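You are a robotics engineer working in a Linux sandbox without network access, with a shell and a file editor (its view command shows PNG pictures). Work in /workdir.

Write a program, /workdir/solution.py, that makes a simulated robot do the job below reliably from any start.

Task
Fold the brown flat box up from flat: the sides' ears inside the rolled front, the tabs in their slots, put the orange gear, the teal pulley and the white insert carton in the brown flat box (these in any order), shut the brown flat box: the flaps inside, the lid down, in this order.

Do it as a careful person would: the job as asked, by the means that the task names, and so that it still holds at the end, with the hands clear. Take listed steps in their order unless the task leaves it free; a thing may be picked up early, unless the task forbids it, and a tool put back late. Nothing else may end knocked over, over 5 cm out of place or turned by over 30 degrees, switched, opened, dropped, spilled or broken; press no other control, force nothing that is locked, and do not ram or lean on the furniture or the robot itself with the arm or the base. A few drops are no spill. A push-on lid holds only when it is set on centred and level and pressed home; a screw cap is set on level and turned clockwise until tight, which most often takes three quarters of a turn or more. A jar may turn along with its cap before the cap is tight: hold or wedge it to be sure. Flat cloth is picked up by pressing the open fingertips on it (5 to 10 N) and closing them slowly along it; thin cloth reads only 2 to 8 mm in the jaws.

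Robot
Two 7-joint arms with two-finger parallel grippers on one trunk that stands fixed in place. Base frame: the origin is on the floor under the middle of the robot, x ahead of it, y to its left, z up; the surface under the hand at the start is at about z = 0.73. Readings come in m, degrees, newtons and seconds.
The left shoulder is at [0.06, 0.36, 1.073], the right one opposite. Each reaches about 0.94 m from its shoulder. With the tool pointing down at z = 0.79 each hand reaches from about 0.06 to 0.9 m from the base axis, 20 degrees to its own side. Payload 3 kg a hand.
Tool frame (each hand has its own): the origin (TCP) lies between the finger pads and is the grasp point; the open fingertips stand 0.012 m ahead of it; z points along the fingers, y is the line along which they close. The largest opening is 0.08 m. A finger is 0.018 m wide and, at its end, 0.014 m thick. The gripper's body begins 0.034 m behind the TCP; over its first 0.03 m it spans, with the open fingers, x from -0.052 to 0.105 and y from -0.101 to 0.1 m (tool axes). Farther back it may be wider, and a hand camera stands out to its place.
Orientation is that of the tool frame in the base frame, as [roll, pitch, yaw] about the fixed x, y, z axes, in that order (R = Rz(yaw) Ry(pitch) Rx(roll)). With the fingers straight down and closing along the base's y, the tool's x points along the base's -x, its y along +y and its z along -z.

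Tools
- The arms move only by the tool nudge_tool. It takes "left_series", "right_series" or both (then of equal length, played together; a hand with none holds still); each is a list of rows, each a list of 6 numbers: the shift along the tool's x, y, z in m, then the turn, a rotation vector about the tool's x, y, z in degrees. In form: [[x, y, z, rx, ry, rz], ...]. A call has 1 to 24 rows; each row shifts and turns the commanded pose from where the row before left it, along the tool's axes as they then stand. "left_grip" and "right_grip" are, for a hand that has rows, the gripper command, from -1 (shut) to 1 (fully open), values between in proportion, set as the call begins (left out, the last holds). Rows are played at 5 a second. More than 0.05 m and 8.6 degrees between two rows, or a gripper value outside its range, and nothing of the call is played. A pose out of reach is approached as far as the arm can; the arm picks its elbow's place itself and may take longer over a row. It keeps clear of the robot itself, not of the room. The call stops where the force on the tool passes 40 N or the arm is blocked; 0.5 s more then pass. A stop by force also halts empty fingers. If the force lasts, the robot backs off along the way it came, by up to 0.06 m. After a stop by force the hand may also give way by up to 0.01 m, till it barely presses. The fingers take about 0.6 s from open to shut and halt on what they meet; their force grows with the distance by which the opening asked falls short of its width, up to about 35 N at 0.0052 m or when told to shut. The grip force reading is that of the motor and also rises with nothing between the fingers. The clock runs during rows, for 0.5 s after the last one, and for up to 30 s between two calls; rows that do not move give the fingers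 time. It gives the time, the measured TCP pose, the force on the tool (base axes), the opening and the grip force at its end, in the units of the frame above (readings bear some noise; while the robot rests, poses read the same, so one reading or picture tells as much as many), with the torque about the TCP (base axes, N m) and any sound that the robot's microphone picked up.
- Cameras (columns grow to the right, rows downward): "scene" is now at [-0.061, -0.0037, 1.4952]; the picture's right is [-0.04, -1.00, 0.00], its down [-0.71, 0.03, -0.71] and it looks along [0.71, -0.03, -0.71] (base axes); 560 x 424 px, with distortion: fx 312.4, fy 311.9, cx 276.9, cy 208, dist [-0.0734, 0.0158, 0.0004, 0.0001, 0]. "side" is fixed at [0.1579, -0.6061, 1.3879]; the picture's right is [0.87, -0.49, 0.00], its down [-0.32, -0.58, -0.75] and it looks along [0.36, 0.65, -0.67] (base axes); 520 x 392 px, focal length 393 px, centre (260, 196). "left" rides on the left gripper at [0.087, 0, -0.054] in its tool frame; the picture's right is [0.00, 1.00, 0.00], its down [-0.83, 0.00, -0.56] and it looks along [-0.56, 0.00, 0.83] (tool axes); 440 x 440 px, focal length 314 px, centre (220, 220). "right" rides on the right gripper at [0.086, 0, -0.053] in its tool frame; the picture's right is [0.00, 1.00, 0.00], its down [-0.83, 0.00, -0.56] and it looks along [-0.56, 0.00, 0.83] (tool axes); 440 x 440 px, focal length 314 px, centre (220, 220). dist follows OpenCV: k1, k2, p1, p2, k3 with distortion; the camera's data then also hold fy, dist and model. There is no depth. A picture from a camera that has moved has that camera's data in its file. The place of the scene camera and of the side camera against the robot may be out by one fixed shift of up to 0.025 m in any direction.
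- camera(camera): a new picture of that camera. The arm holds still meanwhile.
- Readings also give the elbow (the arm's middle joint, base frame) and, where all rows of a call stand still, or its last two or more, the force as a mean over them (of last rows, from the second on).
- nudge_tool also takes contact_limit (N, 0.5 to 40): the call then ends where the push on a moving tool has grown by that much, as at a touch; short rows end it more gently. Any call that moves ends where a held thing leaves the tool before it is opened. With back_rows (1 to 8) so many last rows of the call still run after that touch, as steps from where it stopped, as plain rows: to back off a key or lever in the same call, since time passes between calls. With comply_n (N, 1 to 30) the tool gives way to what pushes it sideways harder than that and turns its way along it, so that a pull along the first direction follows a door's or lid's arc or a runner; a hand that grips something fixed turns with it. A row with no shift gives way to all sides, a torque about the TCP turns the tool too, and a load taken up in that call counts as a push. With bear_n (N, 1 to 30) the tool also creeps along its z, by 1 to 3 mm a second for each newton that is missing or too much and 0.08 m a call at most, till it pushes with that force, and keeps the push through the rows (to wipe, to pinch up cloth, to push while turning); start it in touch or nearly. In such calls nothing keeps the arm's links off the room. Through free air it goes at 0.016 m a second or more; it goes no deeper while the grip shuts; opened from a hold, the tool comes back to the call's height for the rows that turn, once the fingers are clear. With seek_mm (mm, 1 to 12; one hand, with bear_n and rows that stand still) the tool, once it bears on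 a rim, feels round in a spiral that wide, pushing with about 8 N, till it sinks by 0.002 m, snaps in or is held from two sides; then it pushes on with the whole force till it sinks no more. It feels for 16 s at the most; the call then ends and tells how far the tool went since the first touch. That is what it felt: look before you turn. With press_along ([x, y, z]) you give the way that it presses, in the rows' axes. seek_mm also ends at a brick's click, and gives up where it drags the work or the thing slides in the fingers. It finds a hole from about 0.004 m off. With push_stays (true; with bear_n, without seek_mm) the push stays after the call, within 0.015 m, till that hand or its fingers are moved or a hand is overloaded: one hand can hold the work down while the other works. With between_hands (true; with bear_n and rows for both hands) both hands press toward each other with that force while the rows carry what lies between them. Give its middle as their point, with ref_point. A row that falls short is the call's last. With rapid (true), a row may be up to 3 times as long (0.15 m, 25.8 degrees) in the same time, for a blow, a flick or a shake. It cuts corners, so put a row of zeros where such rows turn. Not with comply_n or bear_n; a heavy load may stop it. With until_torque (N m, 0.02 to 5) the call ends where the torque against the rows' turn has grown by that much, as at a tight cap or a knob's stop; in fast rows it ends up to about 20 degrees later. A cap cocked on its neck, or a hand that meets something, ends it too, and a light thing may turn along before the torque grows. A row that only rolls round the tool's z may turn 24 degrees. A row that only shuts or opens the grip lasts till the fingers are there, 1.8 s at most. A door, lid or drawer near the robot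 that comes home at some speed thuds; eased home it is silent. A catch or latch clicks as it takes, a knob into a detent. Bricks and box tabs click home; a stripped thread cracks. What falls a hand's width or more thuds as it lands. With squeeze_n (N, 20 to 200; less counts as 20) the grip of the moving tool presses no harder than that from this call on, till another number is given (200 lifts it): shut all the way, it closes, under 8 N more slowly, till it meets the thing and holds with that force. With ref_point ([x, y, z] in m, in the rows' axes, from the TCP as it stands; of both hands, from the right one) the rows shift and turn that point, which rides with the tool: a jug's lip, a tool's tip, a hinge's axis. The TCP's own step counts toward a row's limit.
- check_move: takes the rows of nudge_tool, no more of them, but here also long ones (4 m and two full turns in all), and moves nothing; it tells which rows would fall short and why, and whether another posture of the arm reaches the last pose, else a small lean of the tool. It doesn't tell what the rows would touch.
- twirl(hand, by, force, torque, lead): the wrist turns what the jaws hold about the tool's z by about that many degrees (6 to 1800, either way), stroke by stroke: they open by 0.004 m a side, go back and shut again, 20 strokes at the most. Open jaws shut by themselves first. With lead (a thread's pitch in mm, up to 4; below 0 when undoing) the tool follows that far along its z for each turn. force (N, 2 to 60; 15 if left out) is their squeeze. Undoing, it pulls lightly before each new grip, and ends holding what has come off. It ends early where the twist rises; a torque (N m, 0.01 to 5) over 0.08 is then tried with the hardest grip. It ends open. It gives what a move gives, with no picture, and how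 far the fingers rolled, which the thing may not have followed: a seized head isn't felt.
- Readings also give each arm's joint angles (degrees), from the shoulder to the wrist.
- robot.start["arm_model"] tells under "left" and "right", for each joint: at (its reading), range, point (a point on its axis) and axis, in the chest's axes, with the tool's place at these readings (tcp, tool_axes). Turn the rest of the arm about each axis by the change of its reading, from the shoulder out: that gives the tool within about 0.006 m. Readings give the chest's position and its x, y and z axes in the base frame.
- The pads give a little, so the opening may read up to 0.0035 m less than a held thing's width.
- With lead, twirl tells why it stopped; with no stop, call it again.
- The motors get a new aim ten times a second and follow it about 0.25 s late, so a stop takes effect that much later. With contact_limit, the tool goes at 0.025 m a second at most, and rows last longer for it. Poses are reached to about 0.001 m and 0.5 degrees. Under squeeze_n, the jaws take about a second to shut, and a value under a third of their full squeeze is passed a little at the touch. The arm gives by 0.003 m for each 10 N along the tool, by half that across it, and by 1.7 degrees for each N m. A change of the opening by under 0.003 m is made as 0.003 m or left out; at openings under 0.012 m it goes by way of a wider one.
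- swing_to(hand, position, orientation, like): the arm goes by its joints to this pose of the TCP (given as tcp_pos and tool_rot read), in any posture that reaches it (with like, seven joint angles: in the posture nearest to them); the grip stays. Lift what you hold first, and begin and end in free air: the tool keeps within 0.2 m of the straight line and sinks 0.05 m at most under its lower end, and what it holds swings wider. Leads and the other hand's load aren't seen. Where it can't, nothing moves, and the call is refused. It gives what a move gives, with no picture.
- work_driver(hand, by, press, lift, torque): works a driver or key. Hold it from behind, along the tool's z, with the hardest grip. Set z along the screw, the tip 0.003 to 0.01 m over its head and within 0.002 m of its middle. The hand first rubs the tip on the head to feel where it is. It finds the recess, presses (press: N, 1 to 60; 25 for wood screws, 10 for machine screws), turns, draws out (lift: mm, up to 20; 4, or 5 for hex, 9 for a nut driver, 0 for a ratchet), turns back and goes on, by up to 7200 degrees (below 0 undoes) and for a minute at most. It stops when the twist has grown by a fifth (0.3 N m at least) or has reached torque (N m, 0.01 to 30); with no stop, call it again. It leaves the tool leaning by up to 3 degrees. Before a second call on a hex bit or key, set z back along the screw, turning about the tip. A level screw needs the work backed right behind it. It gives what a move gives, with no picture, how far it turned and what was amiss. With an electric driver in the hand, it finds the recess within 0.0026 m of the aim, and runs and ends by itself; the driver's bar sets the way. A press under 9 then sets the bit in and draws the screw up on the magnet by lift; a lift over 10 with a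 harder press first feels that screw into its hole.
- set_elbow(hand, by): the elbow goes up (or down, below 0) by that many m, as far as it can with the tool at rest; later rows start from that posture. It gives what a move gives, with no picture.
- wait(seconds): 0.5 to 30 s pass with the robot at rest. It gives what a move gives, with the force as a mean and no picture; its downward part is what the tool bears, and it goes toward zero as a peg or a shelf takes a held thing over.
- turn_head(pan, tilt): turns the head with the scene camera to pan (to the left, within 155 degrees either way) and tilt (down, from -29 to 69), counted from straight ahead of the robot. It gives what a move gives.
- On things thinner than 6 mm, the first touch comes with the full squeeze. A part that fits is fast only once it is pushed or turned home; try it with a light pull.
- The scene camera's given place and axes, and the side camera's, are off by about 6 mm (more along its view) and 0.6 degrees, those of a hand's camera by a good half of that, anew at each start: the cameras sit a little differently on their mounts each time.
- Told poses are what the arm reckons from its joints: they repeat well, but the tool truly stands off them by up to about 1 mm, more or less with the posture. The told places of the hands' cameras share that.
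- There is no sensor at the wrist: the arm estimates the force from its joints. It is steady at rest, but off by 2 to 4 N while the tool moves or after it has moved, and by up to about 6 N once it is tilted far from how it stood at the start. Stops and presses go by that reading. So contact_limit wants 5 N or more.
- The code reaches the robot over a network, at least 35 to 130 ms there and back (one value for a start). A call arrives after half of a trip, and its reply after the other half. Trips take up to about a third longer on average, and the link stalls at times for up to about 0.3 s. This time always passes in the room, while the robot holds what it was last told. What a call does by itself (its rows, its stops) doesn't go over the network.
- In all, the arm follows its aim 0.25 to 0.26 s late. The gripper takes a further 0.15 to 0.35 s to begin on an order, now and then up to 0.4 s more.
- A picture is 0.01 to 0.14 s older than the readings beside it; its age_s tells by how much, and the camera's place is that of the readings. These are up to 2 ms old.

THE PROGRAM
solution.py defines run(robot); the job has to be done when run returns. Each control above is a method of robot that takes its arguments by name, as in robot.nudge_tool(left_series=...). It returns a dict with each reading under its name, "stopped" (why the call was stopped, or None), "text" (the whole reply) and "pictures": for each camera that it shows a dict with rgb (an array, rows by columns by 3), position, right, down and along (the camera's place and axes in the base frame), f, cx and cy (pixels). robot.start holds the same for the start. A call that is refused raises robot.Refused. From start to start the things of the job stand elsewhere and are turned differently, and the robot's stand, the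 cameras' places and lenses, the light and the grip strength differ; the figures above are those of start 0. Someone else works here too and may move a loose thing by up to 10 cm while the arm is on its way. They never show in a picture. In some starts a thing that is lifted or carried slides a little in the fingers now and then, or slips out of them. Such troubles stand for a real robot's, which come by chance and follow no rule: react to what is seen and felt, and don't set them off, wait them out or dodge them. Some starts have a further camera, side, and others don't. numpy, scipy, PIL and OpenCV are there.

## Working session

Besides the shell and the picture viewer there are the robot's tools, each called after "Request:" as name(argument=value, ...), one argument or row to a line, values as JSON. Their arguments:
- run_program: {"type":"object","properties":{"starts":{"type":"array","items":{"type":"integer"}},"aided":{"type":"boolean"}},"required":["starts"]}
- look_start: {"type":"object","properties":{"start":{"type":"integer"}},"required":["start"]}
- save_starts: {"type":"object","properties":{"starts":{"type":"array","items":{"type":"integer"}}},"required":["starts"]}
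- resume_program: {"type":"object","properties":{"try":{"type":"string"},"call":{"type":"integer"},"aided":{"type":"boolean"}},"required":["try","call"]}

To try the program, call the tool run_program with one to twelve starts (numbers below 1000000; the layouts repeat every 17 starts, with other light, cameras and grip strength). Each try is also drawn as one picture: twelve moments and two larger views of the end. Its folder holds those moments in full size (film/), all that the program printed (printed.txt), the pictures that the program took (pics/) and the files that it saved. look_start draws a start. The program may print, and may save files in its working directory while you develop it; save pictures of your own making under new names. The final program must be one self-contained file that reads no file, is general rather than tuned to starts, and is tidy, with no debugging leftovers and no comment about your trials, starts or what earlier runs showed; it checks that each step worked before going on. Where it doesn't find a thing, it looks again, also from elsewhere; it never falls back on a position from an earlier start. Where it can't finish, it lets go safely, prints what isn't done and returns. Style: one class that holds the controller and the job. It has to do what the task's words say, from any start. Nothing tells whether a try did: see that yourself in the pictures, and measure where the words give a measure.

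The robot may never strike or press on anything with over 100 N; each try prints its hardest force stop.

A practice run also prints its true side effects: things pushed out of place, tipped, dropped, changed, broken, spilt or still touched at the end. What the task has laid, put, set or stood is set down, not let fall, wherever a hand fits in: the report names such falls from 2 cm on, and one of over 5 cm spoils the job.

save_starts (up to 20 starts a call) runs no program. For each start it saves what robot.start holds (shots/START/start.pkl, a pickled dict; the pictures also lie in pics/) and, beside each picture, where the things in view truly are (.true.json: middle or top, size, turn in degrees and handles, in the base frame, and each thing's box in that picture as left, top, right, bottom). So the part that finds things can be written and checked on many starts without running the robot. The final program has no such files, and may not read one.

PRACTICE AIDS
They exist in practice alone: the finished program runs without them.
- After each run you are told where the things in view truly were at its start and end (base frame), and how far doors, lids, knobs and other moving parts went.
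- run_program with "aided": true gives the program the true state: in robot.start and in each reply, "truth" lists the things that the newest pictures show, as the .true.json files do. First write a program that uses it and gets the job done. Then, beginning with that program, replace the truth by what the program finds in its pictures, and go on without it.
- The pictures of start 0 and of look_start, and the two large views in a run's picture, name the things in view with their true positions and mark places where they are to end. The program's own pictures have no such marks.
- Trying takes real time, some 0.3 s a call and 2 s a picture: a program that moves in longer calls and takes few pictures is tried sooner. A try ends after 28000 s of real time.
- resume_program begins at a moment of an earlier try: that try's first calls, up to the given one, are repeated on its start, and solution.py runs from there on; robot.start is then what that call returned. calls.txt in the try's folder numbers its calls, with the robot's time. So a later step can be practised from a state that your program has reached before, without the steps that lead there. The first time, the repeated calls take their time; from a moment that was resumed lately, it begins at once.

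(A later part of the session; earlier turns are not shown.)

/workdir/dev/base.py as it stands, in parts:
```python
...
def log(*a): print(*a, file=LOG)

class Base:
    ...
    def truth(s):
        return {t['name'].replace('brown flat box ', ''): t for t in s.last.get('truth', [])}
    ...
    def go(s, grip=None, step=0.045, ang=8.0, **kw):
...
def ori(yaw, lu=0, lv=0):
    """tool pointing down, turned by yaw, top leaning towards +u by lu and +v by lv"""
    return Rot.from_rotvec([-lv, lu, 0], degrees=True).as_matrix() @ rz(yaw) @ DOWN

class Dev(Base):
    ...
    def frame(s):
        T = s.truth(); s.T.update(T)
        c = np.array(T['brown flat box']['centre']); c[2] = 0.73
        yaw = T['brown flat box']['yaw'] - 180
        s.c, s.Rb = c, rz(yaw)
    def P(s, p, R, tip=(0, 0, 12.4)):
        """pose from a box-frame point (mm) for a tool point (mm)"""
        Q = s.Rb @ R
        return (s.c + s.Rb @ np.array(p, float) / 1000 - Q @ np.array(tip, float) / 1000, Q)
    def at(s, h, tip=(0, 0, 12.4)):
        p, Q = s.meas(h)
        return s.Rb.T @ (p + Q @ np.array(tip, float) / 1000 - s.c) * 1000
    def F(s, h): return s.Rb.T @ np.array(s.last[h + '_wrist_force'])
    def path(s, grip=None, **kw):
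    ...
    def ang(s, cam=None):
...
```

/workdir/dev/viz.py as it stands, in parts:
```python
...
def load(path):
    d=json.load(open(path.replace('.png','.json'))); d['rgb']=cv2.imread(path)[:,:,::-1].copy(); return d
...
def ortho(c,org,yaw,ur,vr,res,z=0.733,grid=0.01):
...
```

```bash
cd /workdir; cat dev/exp3.py; cat dev/last.sh; cat dev/viz.py; cat dev/geo.py
```

```text
def run(robot):
    b = Dev(robot)
    H,M='right','left'
    RH=ori(180,30,0); V=0
    RR=ori(-90,-2.7,0); tip=(0,-40,12.4)
    b.go(**{H:b.P((60,-60,200),ori(90)),M:b.P((-165,V+50,120),RR,tip)},grip={H:1,M:1})
    b.go(**{H:b.P((50,0,15),RH)})
    b.go(**{H:b.P((50,0,-5),RH)},contact_limit=5,step=0.005)
    b.last=robot.nudge_tool(**{H+'_series':[[0]*6]*4},bear_n=28,push_stays=True)
    def rs(): return b.truth()['right side']['now']
    for inter in [4.5,4.5,4.5]:
        b.go(**{M:b.P((-143,V,12),RR,tip)})
        b.go(**{M:b.P((-143,V,-5),RR,tip)},contact_limit=5,step=0.005)
        z0=b.at(M,tip)[2]; log('z0',z0,inter)
        b.go(**{M:b.P((-137+inter,V,z0),RR,tip)},step=0.003); log(b.at(M,tip),b.F(M),b.at(H),b.F(H),b.ang())
        r=50.5-inter
        b.path(**{M:[b.P((-86.5-r*np.cos(np.radians(a)),V,z0+r*np.sin(np.radians(a))),RR,tip) for a in np.arange(2,41,2)]}); log(b.at(M,tip),b.F(M),b.ang())
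        if rs()>20: break
        b.go(**{M:b.P((-150,V,15),RR,tip)})
    else: return
    b.go(**{M:b.P((-150,V,45),RR,tip)}); log('released',b.ang())
    RR=ori(0); tip=(-8.8,0,12.4)
    b.go(**{M:b.P((-190,V,60),b.Rb.T@b.cmd[M][1])},grip={M:-1})
    b.go(**{M:b.P((-165,V,40),RR,tip)})
    b.go(**{M:b.P((-145,V,3),RR,tip)})
    def push(a,r=42):
        A=np.radians(a)
        if a<=80: return b.P((-86.5-50*np.cos(A)-1.5*np.sin(A),V,50*np.sin(A)-10),ori(0,0),tip)
        return b.P((-86.5-r*np.cos(A)-1.5*np.sin(A),V,1.5+r*np.sin(A)-1.5*np.cos(A)),ori(0,-min(max(a-100,0),20)),tip)
    b.path(**{M:[push(a) for a in np.arange(20,91,5)]}); log('held',90,b.at(M,tip),b.F(M),b.ang('scene'))
    cur=90
    for top,w in [(90,10),(90,30),(110,0),(110,10),(110,30),(130,0),(130,5),(130,10),(130,20),(130,30),(130,30)]:
        b.path(**{M:[push(a) for a in np.arange(cur,top+1,5)]})
        f0=b.F(M)
        if w: b.last=robot.wait(seconds=w)
        log('held',top,w,f0,b.F(M),rs(),b.ang('scene')[:20])
        cur=35
        b.path(**{M:[push(a) for a in np.arange(top,cur-1,-5)]})
        log('  free',rs())
    for k in range(4):
        b.last=robot.wait(seconds=30); log('  later',b.F(M),rs())
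    # push it back open from inside
    b.go(**{M:b.P((-140,V,90),RR,tip)}); b.go(**{M:b.P((-70,V,90),ori(0,-20),(8.8,0,12.4))}); b.go(**{M:b.P((-70,V,42),ori(0,-20),(8.8,0,12.4))})
    b.go(**{M:b.P((-70,V,42),ori(0,0),(8.8,0,12.4))})
    for u in (-95,-100,-108,-116):
        b.go(**{M:b.P((u,V,38),ori(0,0),(8.8,0,12.4))},step=0.005); a=rs(); f=b.F(M)
        b.go(**{M:b.P((-75,V,42),ori(0,0),(8.8,0,12.4))},step=0.005); log('back',a,f,'->',rs())
#!/bin/bash
d=$(ls -d /workdir/runs/* | tail -${1:-1}); for x in $d; do echo $x; cut -c1-220 $x/log.txt; done
import numpy as np, cv2, json, glob
from scipy.spatial.transform import Rotation as Rot
def rz(a): return Rot.from_euler('z', a, degrees=True).as_matrix()
def load(path):
    d=json.load(open(path.replace('.png','.json'))); d['rgb']=cv2.imread(path)[:,:,::-1].copy(); return d
def project(c,P):
    d=P-np.array(c['position'])
    z=d@np.array(c['along']); x=d@np.array(c['right'])/z; y=d@np.array(c['down'])/z
    if 'dist' in c:
        k1,k2,p1,p2,k3=c['dist']; r=x*x+y*y; g=1+k1*r+k2*r*r+k3*r**3
        x,y=x*g+2*p1*x*y+p2*(r+2*x*x), y*g+p1*(r+2*y*y)+2*p2*x*y
    u=c['cx']+c['f']*x; v=c['cy']+c.get('fy',c['f'])*y
    return np.stack([np.where(z>0,u,-1e4),v],-1)
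def ortho(c,org,yaw,ur,vr,res,z=0.733,grid=0.01):
    # picture: up=+u, left=+v
    us=np.arange(ur[1],ur[0],-res); vs=np.arange(vr[1],vr[0],-res)
    U,V=np.meshgrid(us,vs,indexing='ij')
    P=np.stack([U,V,0*U],-1)@rz(yaw).T+np.array([org[0],org[1],z])
    m=project(c,P).astype(np.float32)-0.5
    im=cv2.remap(c['rgb'],m[...,0],m[...,1],cv2.INTER_CUBIC)[:,:,::-1].copy()
    if grid:
        for u in np.arange(np.ceil(ur[0]/grid)*grid,ur[1],grid):
            r=int(round((ur[1]-u)/res))
            if int(round(u/grid))%2==0: cv2.putText(im,'%d'%round(u*1000),(0,r+4),0,0.4,(0,255,255),1)
            for v in np.arange(np.ceil(vr[0]/grid)*grid,vr[1],grid):
                q=int(round((vr[1]-v)/res)); cv2.circle(im,(q,r),1 if int(round(u/grid))%5==0 and int(round(v/grid))%5==0 else 0,(255,0,0),-1)
        for v in np.arange(np.ceil(vr[0]/grid)*grid,vr[1],grid):
            if int(round(v/grid))%2==0: cv2.putText(im,'%d'%round(v*1000),(int((vr[1]-v)/res)-12,12),0,0.4,(0,255,255),1)
    return im
import json,numpy as np,collections
acc=collections.defaultdict(list)
for s in range(17):
    T={}
    for c in ['scene','left','right','side']:
        d=json.load(open(f'shots/{s}/pics/000_{c}.true.json'))
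        for x in d['things']: T[x['name'].replace('brown flat box ','')]=x
    c=np.array(T['brown flat box']['centre'])
    far=T.get('lid',T.get('back wall'))
    d=c-np.array(far['centre'])
    if 'inner wall' in T: d=np.array(T['inner wall']['centre'])-np.array(far['centre'])
    v=d/np.linalg.norm(d); u=np.array([v[1],-v[0],0]); R=np.array([u,v,[0,0,1]])
    for n,x in T.items():
        if 'pivot' in x:
            acc[n].append(np.r_[R@(np.array(x['centre'])-c),R@(np.array(x['pivot'])-c),R@np.array(x['axis'])/1000, R@(np.array(x.get('handles',[c])[0])-c)])
    acc['inside'].append(np.r_[R@(np.array(T['inside']['top'])-c),np.zeros(9)])
np.set_printoptions(precision=1,suppress=True,linewidth=200)
for n,a in acc.items(): print('%-16s'%n,len(a),np.mean(a,0)*1000)
```

View /workdir/start0/pics/000_scene.png

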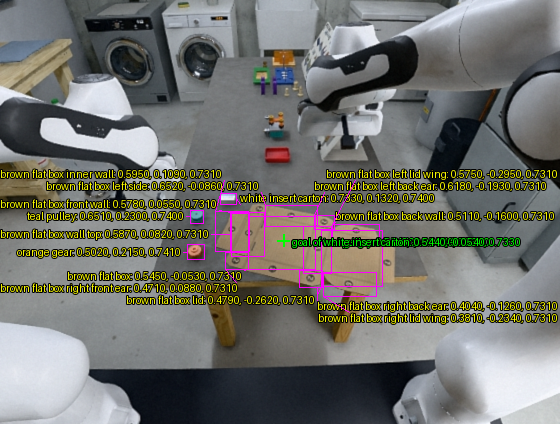

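```bash
cd /workdir; ls v | head -50; python3 -c "
import json
d=json.load(open('shots/3/pics/000_scene.true.json'))
print(d.keys())
for t in d['things']: print(t)
"; cat shots/3/pics/000_scene.json
```

```text
o.png
o2.png
scenes0.png
scenes1.png
scenes2.png
dict_keys(['time_s', 'things'])
{'name': 'brown flat box', 'centre': [0.608, -0.079, 0.731], 'size': [0.173, 0.173, 0.003], 'yaw': 143.0, 'tilt': 0, 'foot_top_z': [0.73, 0.733], 'box': [269, 191, 337, 243]}
{'name': 'orange gear', 'centre': [0.515, 0.188, 0.741], 'size': [0.047, 0.047, 0.022], 'yaw': -88.0, 'tilt': 0, 'foot_top_z': [0.73, 0.752], 'box': [217, 228, 231, 242]}
{'name': 'brown flat box inside', 'top': [0.607, -0.08, 0.733], 'size': [0.146, 0.136], 'yaw': 143.0}
{'name': 'teal pulley', 'centre': [0.63, 0.188, 0.74], 'size': [0.042, 0.042, 0.02], 'yaw': 60.0, 'tilt': 0, 'foot_top_z': [0.73, 0.75], 'box': [221, 203, 234, 215]}
{'name': 'white insert carton', 'centre': [0.724, 0.17, 0.74], 'size': [0.05, 0.036, 0.02], 'yaw': -111.0, 'tilt': 0, 'foot_top_z': [0.73, 0.75], 'box': [228, 184, 244, 196]}
{'name': 'brown flat box back wall', 'centre': [0.541, -0.169, 0.731], 'moves': 'turns', 'axis': [-0.8, 0.6, 0.0], 'pivot': [0.556, -0.148, 0.731], 'now': -0.0, 'shut_open': [90.0, 0.0], 'box': [311, 212, 349, 251]}
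{'name': 'brown flat box lid', 'centre': [0.476, -0.254, 0.731], 'moves': 'turns', 'axis': [-0.8, 0.6, 0.0], 'pivot': [0.525, -0.189, 0.731], 'now': -0.0, 'shut_open': [90.0, 0.0], 'box': [325, 219, 393, 277]}
{'name': 'brown flat box right back ear', 'centre': [0.452, -0.101, 0.731], 'handles': [[0.442, -0.121, 0.731]], 'moves': 'turns', 'axis': [-0.8, 0.6, 0.0], 'pivot': [0.468, -0.078, 0.731], 'now': 0.0, 'shut_open': [90.0, 0.0], 'box': [301, 243, 324, 260]}
{'name': 'brown flat box right lid wing', 'centre': [0.393, -0.196, 0.731], 'handles': [[0.374, -0.196, 0.731]], 'moves': 'turns', 'axis': [0.6, 0.8, 0.0], 'pivot': [0.411, -0.205, 0.731], 'now': 0.0, 'shut_open': [90.0, 0.0], 'box': [326, 251, 370, 284]}
{'name': 'brown flat box left back ear', 'centre': [0.63, -0.236, 0.731], 'handles': [[0.609, -0.247, 0.731]], 'moves': 'turns', 'axis': [-0.8, 0.6, 0.0], 'pivot': [0.648, -0.213, 0.731], 'now': 0.0, 'shut_open': [90.0, 0.0], 'box': [336, 203, 355, 218]}
{'name': 'brown flat box left lid wing', 'centre': [0.556, -0.318, 0.731], 'handles': [[0.561, -0.337, 0.731]], 'moves': 'turns', 'axis': [-0.6, -0.8, 0.0], 'pivot': [0.542, -0.304, 0.731], 'now': 0.0, 'shut_open': [90.0, 0.0], 'box': [350, 217, 391, 240]}
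{'name': 'brown flat box right side', 'centre': [0.519, -0.012, 0.731], 'moves': 'turns', 'axis': [0.6, 0.8, 0.0], 'pivot': [0.539, -0.027, 0.731], 'now': 0.0, 'shut_open': [90.0, 0.0], 'box': [260, 219, 310, 253]}
{'name': 'brown flat box left side', 'centre': [0.698, -0.146, 0.731], 'moves': 'turns', 'axis': [-0.6, -0.8, 0.0], 'pivot': [0.677, -0.131, 0.731], 'now': -0.0, 'shut_open': [90.0, 0.0], 'box': [298, 184, 342, 211]}
{'name': 'brown flat box lid flap', 'centre': [0.415, -0.336, 0.731], 'handles': [[0.406, -0.347, 0.731]], 'moves': 'turns', 'axis': [-0.8, 0.6, 0.0], 'pivot': [0.427, -0.319, 0.731], 'now': 0.0, 'shut_open': [90.0, 0.0], 'box': [373, 242, 403, 281]}
{'name': 'brown flat box front wall', 'centre': [0.676, 0.011, 0.731], 'moves': 'turns', 'axis': [0.8, -0.6, 0.0], 'pivot': [0.66, -0.01, 0.731], 'now': -0.0, 'shut_open': [90.0, 0.0], 'box': [257, 185, 297, 219]}
{'name': 'brown flat box right front ear', 'centre': [0.586, 0.078, 0.731], 'handles': [[0.604, 0.094, 0.731]], 'moves': 'turns', 'axis': [0.8, -0.6, 0.0], 'pivot': [0.568, 0.055, 0.731], 'now': -0.0, 'shut_open': [90.0, 0.0], 'box': [249, 212, 269, 228]}
{"position": [-0.0644, -0.0009, 1.4901], "right": [-0.0087, -1.0, 0.0], "down": [-0.7422, 0.0065, -0.6702], "along": [0.6702, -0.0058, -0.7422], "f": 286.5, "cx": 276.9, "cy": 208.0, "fy": 286.0, "dist": [-0.0734, 0.0158, 0.0004, 0.0001, 0], "model": "radial", "age_s": 0.041}
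```

```bash
cd /workdir; cat > /tmp/a.py <<'E'
import sys; sys.path.insert(0,'dev')
from viz import *
ims=[]
for s in range(17):
    c=load(f'shots/{s}/pics/000_scene.png')
    im=ortho(c,(0.65,-0.05),0,(-0.4,0.5),(-0.55,0.5),0.003,z=0.731,grid=0)
    cv2.putText(im,str(s),(5,20),0,0.7,(0,255,255),2)
    ims.append(im)
ims.append(ims[0]*0); ims.append(ims[0]*0); ims.append(ims[0]*0)
cv2.imwrite('v/all_ortho.png',np.vstack([np.hstack(ims[i:i+5]) for i in range(0,20,5)]))
E
python3 /tmp/a.py
```

```text
(no output)
```

View /workdir/v/all_ortho.png

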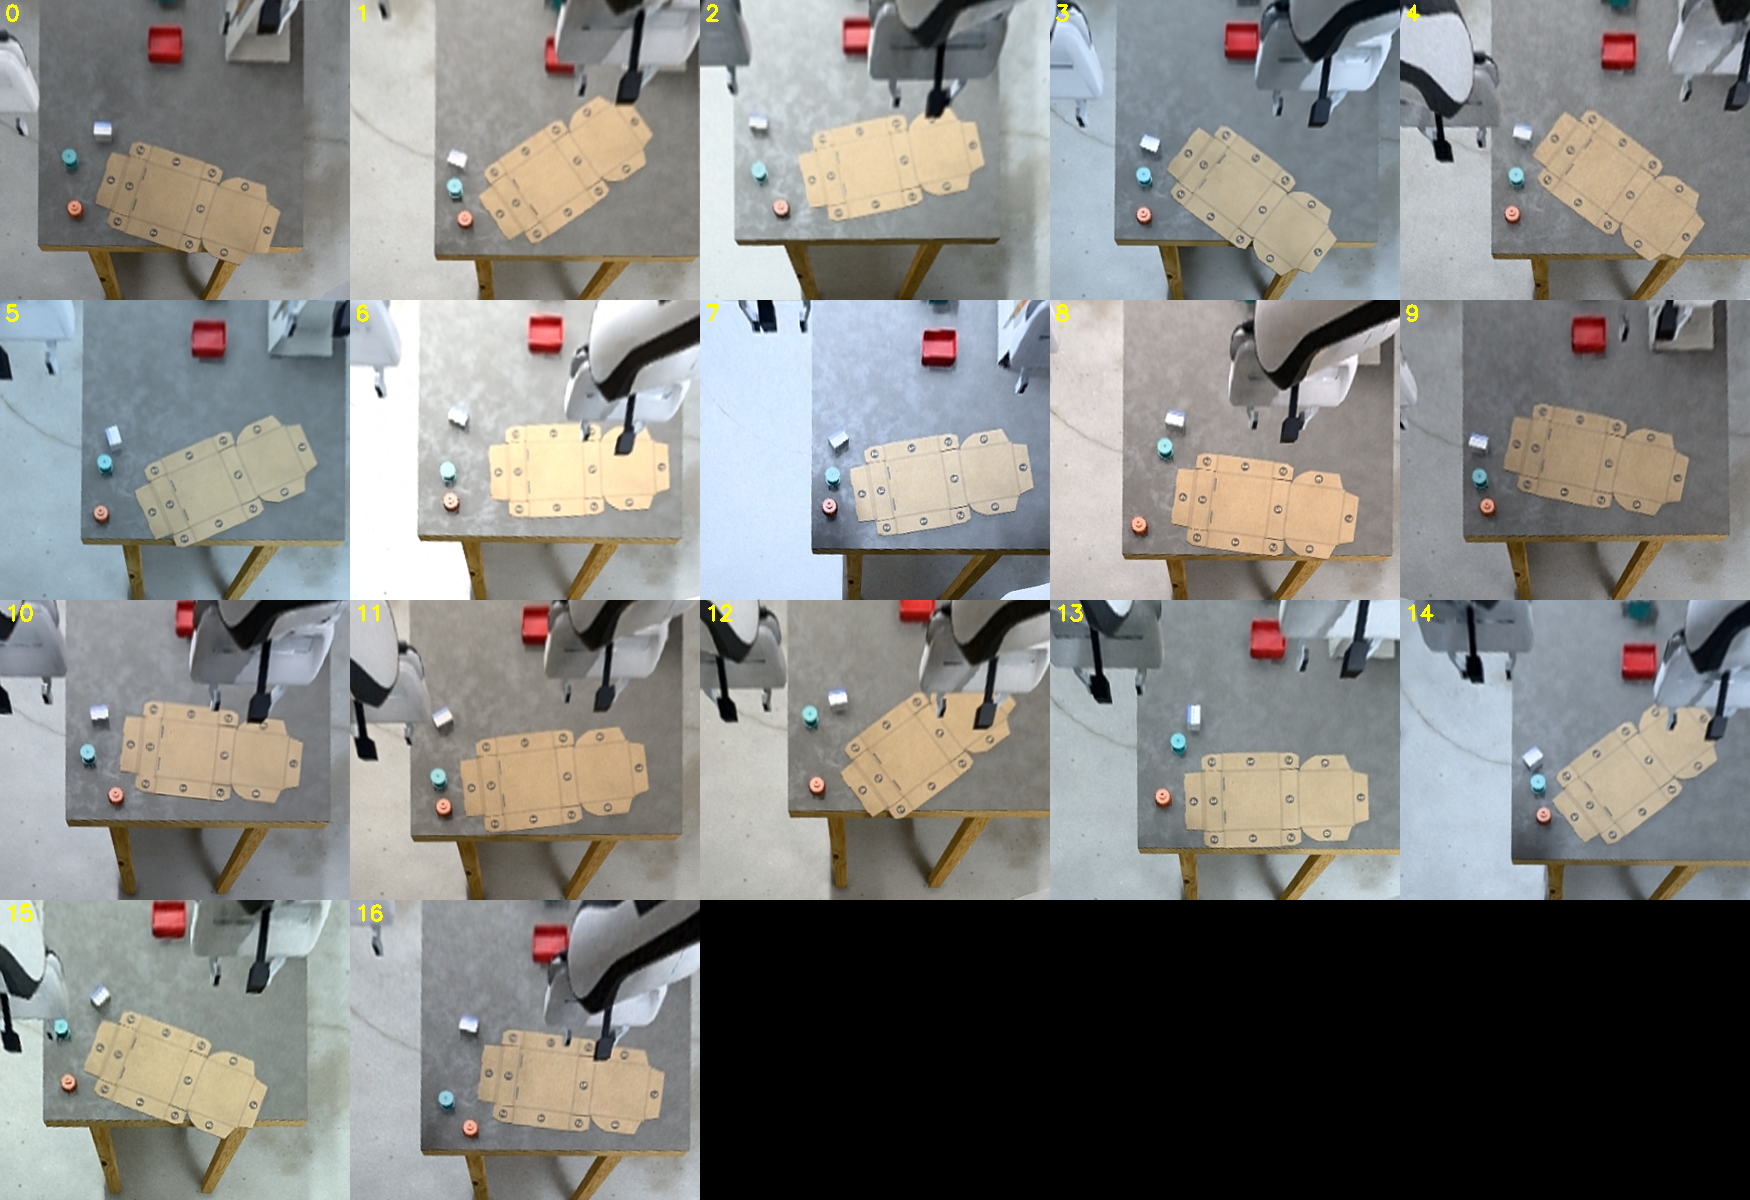

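```bash
cd /workdir; cat > dev/exp7.py <<'E'
def run(robot):
    b = Dev(robot)
    H,M='left','right'
    R0=ori(-90)
    b.go(**{H:b.P((0,0,100),R0),M:b.P((0,-300,250),ori(90))},grip={H:1,M:1})
    b.go(**{H:b.P((0,0,12),R0)})
    b.go(**{H:b.P((0,0,-5),R0)},contact_limit=5,step=0.005)
    log('touch',b.at(H),b.F(H))
    b.go(**{H:b.P((0,0,-2),R0)},step=0.005); log('press',b.at(H),b.F(H))
    b.go(**{H:b.P((30,0,-2),R0)},step=0.005); log('drag',b.at(H),b.F(H),b.ang('scene'))
    b.go(**{H:b.P((30,0,-2),ori(-90+37))},step=0.005,ang=3); log('turn',b.at(H),b.F(H),b.ang('scene'))
    b.go(**{H:b.P((30,0,40),ori(-90+37))}); log('up',b.ang('scene'))
    b.frame()
    # one-handed lift of the near side: inner finger at the hinge, outer pad at the edge
    def rs(): return b.truth()['right side']['now']
    for w,sq,N in [(44,4,25),(44,6,25),(44,8,30)]:
        # tool +y = +u ; inner finger is at +y
        R=ori(-90,-4,0); tip=(0,w/2+14.2,12.4)
        b.go(**{H:b.P((-82,0,25),R,tip)},grip={H:w/40-1})
        b.go(**{H:b.P((-82,0,12),R,tip)})
        b.go(**{H:b.P((-82,0,-5),R,tip)},contact_limit=5,step=0.005)
        z0=b.at(H,tip)[2]; log('touch',b.at(H,tip),b.at(H,(0,-w/2,12.4)),b.F(H),b.last[H+'_grip_width'])
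        b.go(**{H:b.P((-82,0,z0-(N-5)/2.8),R,tip)},step=0.003); log('press',b.at(H,tip),b.at(H,(0,-w/2,12.4)),b.F(H))
        b.last=robot.nudge_tool(**{H+'_series':[[0]*6]*4,H+'_grip':(w-3-sq)/40-1}); log('squeeze',b.at(H,tip),b.F(H),b.last[H+'_grip_width'],b.last[H+'_grip_force'],b.ang())
        for a in (5,15,25):
            b.go(**{H:b.P((-82,0,z0-(N-5)/2.8),ori(-90,a,0),tip)},ang=2); log(a,b.at(H,tip),b.F(H),b.last[H+'_grip_width'],b.last[H+'_grip_force'],b.ang())
        b.go(**{H:b.P((-90,0,50),ori(-90,20,0),tip)},grip={H:0.5}); log('released',b.ang('scene'))
        b.frame()
        if rs()>7: break
    # off-line hold capacity
    b.go(**{H:b.P((120,60,150),ori(-90)),M:b.P((0,-110,60),ori(90))},grip={H:1,M:1})
    b.go(**{M:b.P((0,-110,12),ori(90))})
    b.go(**{M:b.P((0,-110,-5),ori(90))},contact_limit=5,step=0.005)
    b.last=robot.nudge_tool(**{M+'_series':[[0]*6]*4},bear_n=28,push_stays=True)
    RR=ori(-90,2.7,0); tip=(0,40,12.4); V=20
    b.go(**{H:b.P((143,V,12),RR,tip)})
    b.go(**{H:b.P((143,V,-5),RR,tip)},contact_limit=5,step=0.005)
    z0=b.at(H,tip)[2]; log('z0',z0)
    for inter in (0,2,4,6,8,10):
        b.go(**{H:b.P((137-inter,V,z0+0.5),RR,tip)},step=0.003); log(inter,b.at(H,tip),b.F(H),b.at(M),b.F(M),b.ang())
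E
cat dev/base.py dev/exp7.py > solution.py
```

```text
(no output)
```

Request:
run_program(
  starts=[3],
  aided=true,
)

```text
start 3: the program ran to its end; ended at 65 s after 52 calls; force stops 0; side effects: parts box back is still touched; picture: runs/018_start3/film.png
truly, at the start (base frame, m): brown flat box middle [0.608, -0.079, 0.731], turned 143.0 degrees; orange gear middle [0.515, 0.188, 0.741], turned -88.0 degrees; brown flat box inside top [0.607, -0.08, 0.733], turned 143.0 degrees; teal pulley middle [0.63, 0.188, 0.74], turned 60.0 degrees; white insert carton middle [0.724, 0.17, 0.74], turned -111.0 degrees; brown flat box back wall middle [0.541, -0.169, 0.731], turned to -0.0 degrees (shut 90.0, open 0.0); brown flat box lid middle [0.476, -0.254, 0.731], turned to -0.0 degrees (shut 90.0, open 0.0); brown flat box right back ear middle [0.452, -0.101, 0.731], turned to 0.0 degrees (shut 90.0, open 0.0); brown flat box right lid wing middle [0.393, -0.196, 0.731], turned to 0.0 degrees (shut 90.0, open 0.0); brown flat box left back ear middle [0.63, -0.236, 0.731], turned to 0.0 degrees (shut 90.0, open 0.0); brown flat box left lid wing middle [0.556, -0.318, 0.731], turned to 0.0 degrees (shut 90.0, open 0.0); brown flat box right side middle [0.519, -0.012, 0.731], turned to 0.0 degrees (shut 90.0, open 0.0); brown flat box left side middle [0.698, -0.146, 0.731], turned to -0.0 degrees (shut 90.0, open 0.0); brown flat box lid flap middle [0.415, -0.336, 0.731], turned to 0.0 degrees (shut 90.0, open 0.0); brown flat box front wall middle [0.676, 0.011, 0.731], turned to -0.0 degrees (shut 90.0, open 0.0); brown flat box right front ear middle [0.586, 0.078, 0.731], turned to -0.0 degrees (shut 90.0, open 0.0)
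truly, at the end (base frame, m): brown flat box middle [0.623, -0.1, 0.731], turned 145.0 degrees; orange gear middle [0.515, 0.188, 0.741], turned -88.0 degrees; brown flat box inside top [0.622, -0.101, 0.733], turned 145.0 degrees; teal pulley middle [0.63, 0.188, 0.74], turned 60.0 degrees; white insert carton middle [0.724, 0.17, 0.74], turned -111.0 degrees; brown flat box back wall middle [0.559, -0.192, 0.731], turned to -0.0 degrees (shut 90.0, open 0.0); brown flat box lid middle [0.498, -0.28, 0.732], turned to 0.1 degrees (shut 90.0, open 0.0); brown flat box left back ear middle [0.651, -0.255, 0.732], turned to 0.0 degrees (shut 90.0, open 0.0); brown flat box right back ear middle [0.467, -0.127, 0.732], turned to 0.1 degrees (shut 90.0, open 0.0); brown flat box left side middle [0.715, -0.164, 0.732], turned to 0.0 degrees (shut 90.0, open 0.0); brown flat box left front ear middle [0.779, -0.071, 0.732], turned to 0.0 degrees (shut 90.0, open 0.0); brown flat box left lid wing middle [0.58, -0.34, 0.732], turned to 0.0 degrees (shut 90.0, open 0.0); brown flat box right lid wing middle [0.412, -0.224, 0.732], turned to 0.0 degrees (shut 90.0, open 0.0); brown flat box right side middle [0.531, -0.035, 0.732], turned to 0.0 degrees (shut 90.0, open 0.0); brown flat box front wall middle [0.687, -0.007, 0.732], turned to 0.0 degrees (shut 90.0, open 0.0); brown flat box wall top middle [0.704, 0.016, 0.732], turned to -0.0 degrees (shut 90.0, open 0.0)
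truly, parts that move: brown flat box back wall turns from 90 (shut) to 0 (open) degrees: -0 at the start, -0 to -0 on the way, -0 at the end; brown flat box lid turns from 90 (shut) to 0 (open) degrees: -0 at the start, -0 to 0.1 on the way, 0.1 at the end; brown flat box right back ear turns from 90 (shut) to 0 (open) degrees: 0 at the start, 0 to 0.1 on the way, 0.1 at the end; brown flat box right lid wing turns from 90 (shut) to 0 (open) degrees: 0 at the start, 0 to 0 on the way, 0 at the end; brown flat box left back ear turns from 90 (shut) to 0 (open) degrees: 0 at the start, 0 to 0 on the way, 0 at the end; brown flat box left lid wing turns from 90 (shut) to 0 (open) degrees: 0 at the start, 0 to 0 on the way, 0 at the end; brown flat box right side turns from 90 (shut) to 0 (open) degrees: 0 at the start, 0 to 0 on the way, 0 at the end; brown flat box left side turns from 90 (shut) to 0 (open) degrees: -0 at the start, -0 to -0 on the way, 0 at the end
```

```bash
cd /workdir; dev/last.sh
```

```text
/workdir/runs/018_start3
STOP stopped in row 4 (left hand): th touch
touch [0.9 1.2 3.9] [ 0.7 -0.2  3.3]
press [0.8 0.8 3.7] [-2.2  3.  13.7]
drag [29.8 -1.1  3.5] [-7.   0.2 12.4]  | box [17.6 -1.8  1. ] 142.0 tilt 0
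turn [30.7  0.   3.6] [ 0.4  1.1 11.5]  | box [19.8 -6.4  1. ] 145.0 tilt 0
up  | box [19.8 -6.4  2. ] 145.0 tilt 0
STOP stopped in row 3 (left hand): th touch
touch [-82.4  -0.4   5.5] [-140.5   -0.3    1.4] [-0.5 -0.6  2.4] 0.0441
press [-82.2  -0.4   4.6] [-140.3   -0.3    1.3] [-4.8  0.1 15.9]
squeeze [-81.8  -0.8   4.5] [-5.1 -0.3 15.9] 0.038 2.0  | box [0. 0. 2.] 145.0 tilt 0
5 [-80.9  -0.9   3. ] [-2.7  0.8  8.5] 0.0371 0.0  | box [0. 0. 1.] 145.0 tilt 0
15 [-81.2  -0.8   2.2] [ 1.  -0.5  5.7] 0.0374 0.0  | box [0. 0. 1.] 145.0 tilt 0
25 [-81.1  -0.6   1.3] [-1.1 -1.2  7.7] 0.0368 0.0  | box [ 1.4 -0.2  1. ] 145.0 tilt 0
released  | box [0.8 0.6 2. ] 145.0 tilt 0
STOP stopped in row 3 (left hand): th touch
touch [-81.6   0.2   5.6] [-139.7    0.     1.6] [ 0.6 -0.1  0.8] 0.0438
press [-81.5   0.1   4.9] [-139.5    0.     1.4] [-1.   2.  14.8]
squeeze [-82.4  -1.3   4.6] [-4.   0.3 15.1] 0.0354 0.8  | box [ 1.1 -1.6  1. ] 145.0 tilt 0
5 [-81.8  -1.4   2.4] [-2.  -1.5  9.9] 0.0345 0.2  | box [ 1.1 -1.6  1. ] 145.0 tilt 0
15 [-81.9  -1.1   1.7] [-0.5 -1.8  6.8] 0.0345 0.0  | box [ 1.1 -1.6  1. ] 145.0 tilt 0
25 [-82.1  -1.    1.3] [-1.2 -3.4  8.2] 0.0345 0.1  | box [ 1.1 -1.6  1. ] 145.0 tilt 0
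released  | box [ 1.1 -1.6  2. ] 145.0 tilt 0
STOP stopped in row 3 (left hand): th touch
touch [-82.2  -0.1   5.5] [-140.3    0.2    1.5] [-0.7 -0.5  1.7] 0.0444
press [-82.1   0.2   4.5] [-140.2    0.2    1.3] [-7.   1.1 21.1]
squeeze [-81.7  -0.5   4.6] [-5.9  0.5 20.7] 0.0333 1.1  | box [ 2.8 -0.5  1. ] 145.0 tilt 0
5 [-80.8  -0.3   2.4] [-3.6 -0.8 11. ] 0.0328 0.1  | box [ 2.8 -0.5  1. ] 145.0 tilt 0
15 [-81.   -0.5   1.1] [-3.3 -1.2  8.7] 0.0325 0.0  | box [ 2.8 -0.5  2. ] 145.0 tilt 0
25 [-81.4  -0.    0.7] [-2.9 -0.9  7.8] 0.0325 0.1  | box [ 2.8 -0.5  1. ] 145.0 tilt 0
released  | box [ 2.8 -0.5  2. ] 145.0 tilt 0
SHORT left  row 5 (row 5: the arm is stretched; short by 0.012 m and 1.0 degrees)
STOP stopped in row 4 (right hand): t touch
SHORT left  row 1 (row 1: the arm is stretched; short by 0.032 m and 0.0 degrees)
SHORT left  row 3 (row 3: the arm is stretched; short by 0.006 m and 0.0 degrees)
z0 111.11284778631692
SHORT left  row 2 (row 2: the arm is stretched; short by 0.004 m and 0.0 degrees)
0 [107.8  41.9 110.8] [ 0.7 -0.1  1.2] [   0.8 -109.5    2.9] [-4.2 -8.7 27.2]  | box [0. 0. 1.] 145.0 tilt 0
SHORT left  row 2 (row 2: the arm is stretched; short by 0.004 m and 0.0 degrees)
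2 [108.7  40.2 111.7] [ 0.6 -0.2  1. ] [   0.9 -109.4    2.9] [-4.  -8.8 27.2]  | box [0. 0. 1.] 145.0 tilt 0
SHORT left  row 2 (row 2: the arm is stretched; short by 0.005 m and 0.0 degrees)
4 [109.4  38.1 111.4] [1.5 0.2 1.1] [   0.9 -109.4    2.9] [-3.9 -8.5 27.1]  | box [0. 0. 1.] 145.0 tilt 0
SHORT left  row 2 (row 2: the arm is stretched; short by 0.004 m and 0.0 degrees)
6 [110.   37.1 110.9] [ 1.6 -0.6  1. ] [   0.9 -109.4    2.9] [-3.9 -8.4 27.2]  | box [0. 0. 1.] 145.0 tilt 0
SHORT left  row 1 (row 1: the arm is stretched; short by 0.003 m and 0.0 degrees)
8 [110.1  37.  111.1] [ 1.6 -0.4  1. ] [   0.9 -109.3    2.9] [-3.8 -8.2 27. ]  | box [0. 0. 1.] 145.0 tilt 0
SHORT left  row 2 (row 2: the arm is stretched; short by 0.005 m and 0.0 degrees)
10 [110.6  34.7 111.3] [0.9 0.4 1.1] [   0.9 -109.3    2.9] [-3.5 -8.2 26.8]  | box [0. 0. 1.] 145.0 tilt 0
```

```bash
cd /workdir
cat > /tmp/a.py <<'E'
import json,numpy as np
for s in range(17):
    T={}
    for c in ['scene','left','right','side']:
        d=json.load(open(f'shots/{s}/pics/000_{c}.true.json'))
        for x in d['things']: T[x['name'].replace('brown flat box ','')]=x
    b=T['brown flat box']; y=(b['yaw'])%360-180
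    print(s,b['centre'][:2],y,[T[n]['centre'][:2] for n in ('orange gear','teal pulley','white insert carton') if n in T])
E
python3 /tmp/a.py; python3 -c "
import pickle
s=pickle.load(open('shots/3/start.pkl','rb'))
print(s.keys()); print(s['arm_model']['left']); print(s['text'][:1500])"
```

```text
0 [0.545, -0.053] -17.0 [[0.502, 0.215], [0.651, 0.23], [0.733, 0.132]]
1 [0.62, -0.158] 35.0 [[0.499, 0.086], [0.592, 0.116], [0.673, 0.108]]
2 [0.66, -0.072] 12.0 [[0.536, 0.185], [0.641, 0.248], [0.786, 0.248]]
3 [0.608, -0.079] -37.0 [[0.515, 0.188], [0.63, 0.188], [0.724, 0.17]]
4 [0.642, -0.148] -37.0 [[0.51, 0.114], [0.62, 0.102], [0.747, 0.083]]
5 [0.599, -0.142] 24.0 [[0.517, 0.166], [0.665, 0.156], [0.743, 0.131]]
6 [0.647, -0.183] 3.0 [[0.542, 0.127], [0.628, 0.136], [0.789, 0.105]]
7 [0.592, -0.191] 10.0 [[0.518, 0.074], [0.607, 0.065], [0.715, 0.048]]
8 [0.546, -0.118] -7.0 [[0.477, 0.177], [0.699, 0.102], [0.78, 0.073]]
9 [0.688, -0.049] -12.0 [[0.528, 0.203], [0.614, 0.225], [0.718, 0.227]]
10 [0.707, -0.135] -6.0 [[0.564, 0.077], [0.685, 0.159], [0.802, 0.125]]
11 [0.605, -0.07] 6.0 [[0.524, 0.178], [0.607, 0.193], [0.776, 0.18]]
12 [0.658, -0.178] 36.0 [[0.564, 0.092], [0.764, 0.111], [0.812, 0.031]]
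13 [0.539, -0.155] 2.0 [[0.538, 0.103], [0.692, 0.058], [0.767, 0.013]]
14 [0.632, -0.194] 38.0 [[0.524, 0.032], [0.618, 0.049], [0.694, 0.065]]
15 [0.656, -0.003] -21.0 [[0.603, 0.249], [0.763, 0.27], [0.854, 0.154]]
16 [0.603, -0.142] -7.0 [[0.456, 0.08], [0.537, 0.15], [0.752, 0.084]]
dict_keys(['stopped', 'text', 'time', 'left_tcp_pos', 'left_tool_rot', 'left_wrist_force', 'left_ft_torque', 'left_grip_width', 'left_grip_force', 'left_joint angles', 'left_elbow', 'right_tcp_pos', 'right_tool_rot', 'right_wrist_force', 'right_ft_torque', 'right_grip_width', 'right_grip_force', 'right_joint angles', 'right_elbow', 'chest position', 'chest axes', 'head pan, tilt', 'pictures', 'arm_model'])
{'at': [5.88, -27.58, 7.33, 147.08, 3.82, 60.3, 10.4], 'range': [[-164.0, 164.0], [-99.0, 99.0], [-164.0, 164.0], [6.0, 174.0], [-164.0, 164.0], [-33.0, 179.0], [-209.0, 119.0]], 'point': [[0.06, 0.36, 0.0], [0.06, 0.36, 0.0], [-0.0855, 0.375, 0.2801], [-0.0145, 0.3571, 0.318], [0.3528, 0.2836, 0.1997], [0.3528, 0.2836, 0.1997], [0.4394, 0.2677, 0.0928]], 'axis': [[0.0, 0.0, -1.0], [0.1024, 0.9947, 0.0], [0.4606, -0.0474, -0.8863], [0.2141, 0.975, 0.0591], [-0.8548, 0.1577, 0.4944], [0.1821, 0.9833, 0.0012], [-0.0014, -0.001, 1.0]], 'slides': [False, False, False, False, False, False, False], 'tcp': [0.4396, 0.2678, -0.0072], 'tool_axes': [[-1.0, 0.0017, -0.0014], [0.0017, 1.0, 0.001], [0.0014, 0.001, -1.0]]}
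time: 0.0
left_tcp_pos: [0.4393, 0.2679, 1.0656]
left_tool_rot: [179.9, 0.1, 179.9]
left_wrist_force: [0.1, 0.2, -0.1]
left_ft_torque: [0.01, 0.02, -0.01]
left_grip_width: 0.08
left_grip_force: 0.1
left_joint angles: [5.9, -27.6, 7.3, 147.1, 3.8, 60.3, 10.4]
left_elbow: [-0.0149, 0.357, 1.3909]
right_tcp_pos: [0.5138, -0.1751, 1.0201]
right_tool_rot: [-180.0, 0.0, -179.9]
right_wrist_force: [0.0, 0.0, 0.0]
right_ft_torque: [0.0, -0.01, -0.02]
right_grip_width: 0.08
right_grip_force: 0.1
right_joint angles: [16.6, -6.3, 5.5, 133.9, 0.8, 52.4, 21.5]
right_elbow: [0.103, -0.339, 1.3958]
chest position: [-0.0, 0.0, 1.073]
chest axes: [[1.0, 0.0004, 0.0], [-0.0004, 1.0, 0.0], [0.0, 0.0, 1.0]]
head pan, tilt: [-0.5, 47.9]
```

```bash
cd /workdir; cat > dev/b2.py <<'E'
import numpy as np, cv2, json, pickle, time
from scipy.spatial.transform import Rotation as Rot
np.set_printoptions(precision=1, suppress=True, linewidth=200)
def rz(a): return Rot.from_euler('z', a, degrees=True).as_matrix()
def sin(a): return np.sin(np.radians(a))
def cos(a): return np.cos(np.radians(a))
DOWN = np.diag([-1., 1., -1.])
LOG = open('log.txt', 'w', buffering=1)
def log(*a): print(*a, file=LOG)
def ori(yaw, lu=0, lv=0):
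    return Rot.from_rotvec([-lv, lu, 0], degrees=True).as_matrix() @ rz(yaw) @ DOWN
L, R_ = 'left', 'right'
TIP = 12.4
SHORT = {'back wall':'BW','lid':'LID','right back ear':'nbe','left back ear':'fbe','right front ear':'nfe','left front ear':'ffe','right side':'NS','left side':'FS',
         'right lid wing':'nw','left lid wing':'fw','lid flap':'flap','front wall':'FW','wall top':'WT','inner wall':'IW'}
class Dev:
    def __init__(s, robot):
        s.r = robot; s.last = robot.start; s.n = 0
        s.cmd = {h: s.meas(h) for h in (L, R_)}
        s.T = {}; s.gap = {h: s.last[h + '_grip_width'] * 1000 for h in (L, R_)}
        s.frame()
    def call(s, name, **kw):
        s.n += 1
        out = getattr(s.r, name)(**kw)
        if name != 'camera': s.last = out
        s.T.update({t['name'].replace('brown flat box ', ''): dict(t, n=s.n) for t in out.get('truth', [])})
        return out
    def frame(s):
        s.call('camera', camera='scene')
        t = s.T['brown flat box']
        s.c = np.array(t['centre'][:2] + [0.73]); s.Rb = rz(t['yaw'] - 180)
    def meas(s, h):
        return (np.array(s.last[h + '_tcp_pos'], float), Rot.from_euler('xyz', s.last[h + '_tool_rot'], degrees=True).as_matrix())
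    def P(s, p, R, off=(0, 0)):
        """pose that puts the fingertip level point, shifted by off (box axes u, v before the lean), at p"""
        Q = s.Rb @ R
        t = np.array([0, 0, TIP]); o = R.T @ np.array([off[0], off[1], 0.]); o[2] = 0
        if np.linalg.norm(o) > 0: t = t + o / np.linalg.norm(o) * np.hypot(*off)
        return (s.c + s.Rb @ np.array(p, float) / 1000 - Q @ t / 1000, Q)
    def at(s, h, off=(0, 0)):
        p, Q = s.meas(h)
        return s.Rb.T @ (p - s.P((0, 0, 0), s.Rb.T @ Q, off)[0]) * 1000
    def F(s, h): return s.Rb.T @ np.array(s.last[h + '_wrist_force'])
    def dense(s, start, poses, step, ang):
        out = []; p, R = start
        for q, Q in poses:
            v = Rot.from_matrix(R.T @ Q).as_rotvec()
            n = max(1, int(np.ceil(np.linalg.norm(q - p) / step)), int(np.ceil(np.degrees(np.linalg.norm(v)) / ang)))
            out += [(p + (q - p) * k / n, R @ Rot.from_rotvec(v * k / n).as_matrix()) for k in range(1, n + 1)]
            p, R = q, Q
        return out
    def rows(s, start, poses):
        out = []; p, R = start
        for q, Q in poses:
            out.append(list(R.T @ (q - p)) + list(Rot.from_matrix(R.T @ Q).as_rotvec(degrees=True))); p, R = q, Q
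        return out
    def go(s, h, *poses, gap=None, step=0.04, ang=8.0, free=False, **kw):
        path = s.dense(s.cmd[h], poses, step, ang)
        if gap is not None: kw[h + '_grip'] = float(np.clip(gap / 40 - 1, -1, 1)); s.gap[h] = gap
        for i in range(0, len(path), 24):
            s.call('nudge_tool', **{h + '_series': s.rows(s.cmd[h], path[i:i + 24])}, **kw)
            s.cmd[h] = path[i:i + 24][-1]
            why = s.last['stopped']; short = [k for k in s.last if 'out of reach' in k]
            for k in short: log('SHORT', s.n, k[:5], s.last[k])
            if why and 'as was asked' not in why: log('STOP', s.n, why[:150])
            if why or short:
                s.cmd[h] = s.meas(h); return False
        if free: s.cmd[h] = s.meas(h)
        return True
    def jaws(s, h, gap, **kw):
        s.go(h, s.cmd[h], gap=gap, **kw)
    def up(s, h, z=110, gap=None):
        p, Q = s.cmd[h]
        s.go(h, (np.array([p[0], p[1], max(p[2], 0.73 + (z + TIP) / 1000)]), Q), free=True, gap=gap)
    def over(s, h, p, R, off=(0, 0), gap=None, z=110):
        s.up(h, z)
        s.go(h, s.P((p[0], p[1], max(z, p[2])), R, off), gap=gap, free=True)
        s.go(h, s.P(p, R, off), free=True)
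    def touch(s, h, p, R, off=(0, 0)):
        s.go(h, s.P((p[0], p[1], -6), R, off), contact_limit=5, step=0.005)
        return s.at(h, off)[2]
    def hold(s, h, p, R, gap=80, n=28):
        s.over(h, (p[0], p[1], 11), R, gap=gap)
        z = s.touch(h, p, R)
        s.call('nudge_tool', **{h + '_series': [[0] * 6] * 4}, bear_n=n, push_stays=True)
        s.cmd[h] = s.meas(h); log('hold', s.n, h, s.at(h), s.F(h))
    def wait(s, t): s.call('wait', seconds=t)
    def ang(s, *cams):
        for c in cams: s.call('camera', camera=c)
        out = ' '.join('%s=%.0f' % (SHORT[n], t['now']) for n, t in sorted(s.T.items()) if n in SHORT and abs(t['now']) > 0.6 and t['n'] > s.n - max(1, len(cams)))
        t = s.T['brown flat box']
        return '#%d ' % s.n + out + ' | box %s %.0f tilt %s' % (s.Rb.T @ (np.array(t['centre']) - s.c) * 1000, t['yaw'] - 180, t['tilt'])
E
cat > dev/s1.py <<'E'
class Job(Dev):
    def side(b, sg, h=R_, V=-72, top=135):
        """sg=-1 near, +1 far"""
        R = ori(90, 2.7 * sg, 0); off = (40 * sg, 0)
        b.over(h, (143 * sg, V, 10), R, off, gap=80)
        z0 = b.touch(h, (143 * sg, V), R, off)
        b.go(h, b.P((132.5 * sg, V, z0), R, off), step=0.003); log('edge', z0, b.at(h, off), b.F(h), b.ang())
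        for lo, hi in ((2, 10), (12, 20), (22, 30), (32, 40)):
            b.go(h, *[b.P((sg * (86.5 + 46 * cos(a)), V, z0 + 46 * sin(a)), R, off) for a in range(lo, hi + 1, 2)]); log(' lift', hi, b.at(h, off), b.F(h), b.ang())
        b.go(h, b.P((146 * sg, V, 35), R, off), b.P((146 * sg, V, z0 + 1.5), R, off), free=True); log('released', b.ang())
        def push(a):
            if a <= 90: return b.P((sg * (86.5 + 50.5 * cos(a) + 1.5 * sin(a) - 1), V, max(z0 + 1.5, 1.5 + 50.5 * sin(a) - 1.5 * cos(a) - 10)), R, off)
            return b.P((sg * (86.5 + 41 * cos(a) + 1.5 * sin(a) - 1), V, 1.5 + 41 * sin(a) - 1.5 * cos(a)), R, off)
        for lo, hi in ((15, 45), (50, 90), (95, top)):
            b.go(h, *[push(a) for a in range(lo, hi + 1, 5)]); log(' push', hi, b.at(h, off), b.F(h), b.ang())
        b.wait(8)
        b.go(h, *[push(a) for a in range(top - 5, 59, -5)], free=True); log('side done', b.ang('scene'))
    def ear(b, h, su, sv, pinch=26):
        R = ori(90 if h == R_ else -90); w = 46
        def p(u_pad, v, z=32): return b.P((su * (u_pad + w / 2), sv * v, z), R)      # u_pad: the inner finger's pad
        b.over(h, (su * (128 + w / 2), sv * 118, 32), R, gap=w)
        b.go(h, p(85, 114), p(64, 106), step=0.008); log(' ear', b.at(h), b.F(h), b.ang())
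        b.go(h, p(64, 56), step=0.008); log(' ear', b.at(h), b.F(h), b.ang())
        b.go(h, b.P((su * (90 - pinch / 2), sv * 56, 32), R), gap=pinch); b.wait(6); log(' pinch', b.at(h), b.F(h), b.last[h + '_grip_width'], b.ang())
        b.go(h, p(64, 56), gap=w)
        b.go(h, p(64, 110), step=0.008, free=True); log('ear done', b.ang('scene'))
def run(robot):
    b = Job(robot)
    b.hold(L, (0, 85), ori(0, 4, 0))
    b.side(-1); b.side(1)
    b.ear(R_, 1, -1); b.ear(R_, -1, -1)
    b.over(R_, (0, -200, 110), ori(0))
    b.over(L, (0, 200, 110), ori(-90))
    b.hold(R_, (0, -85), ori(0, 4, 0))
    b.ear(L, 1, 1); b.ear(L, -1, 1)
    b.up(L)
    log('end', b.ang('scene', 'left', 'right', 'side'))
E
cat dev/b2.py dev/s1.py > solution.py
```

```text
(no output)
```

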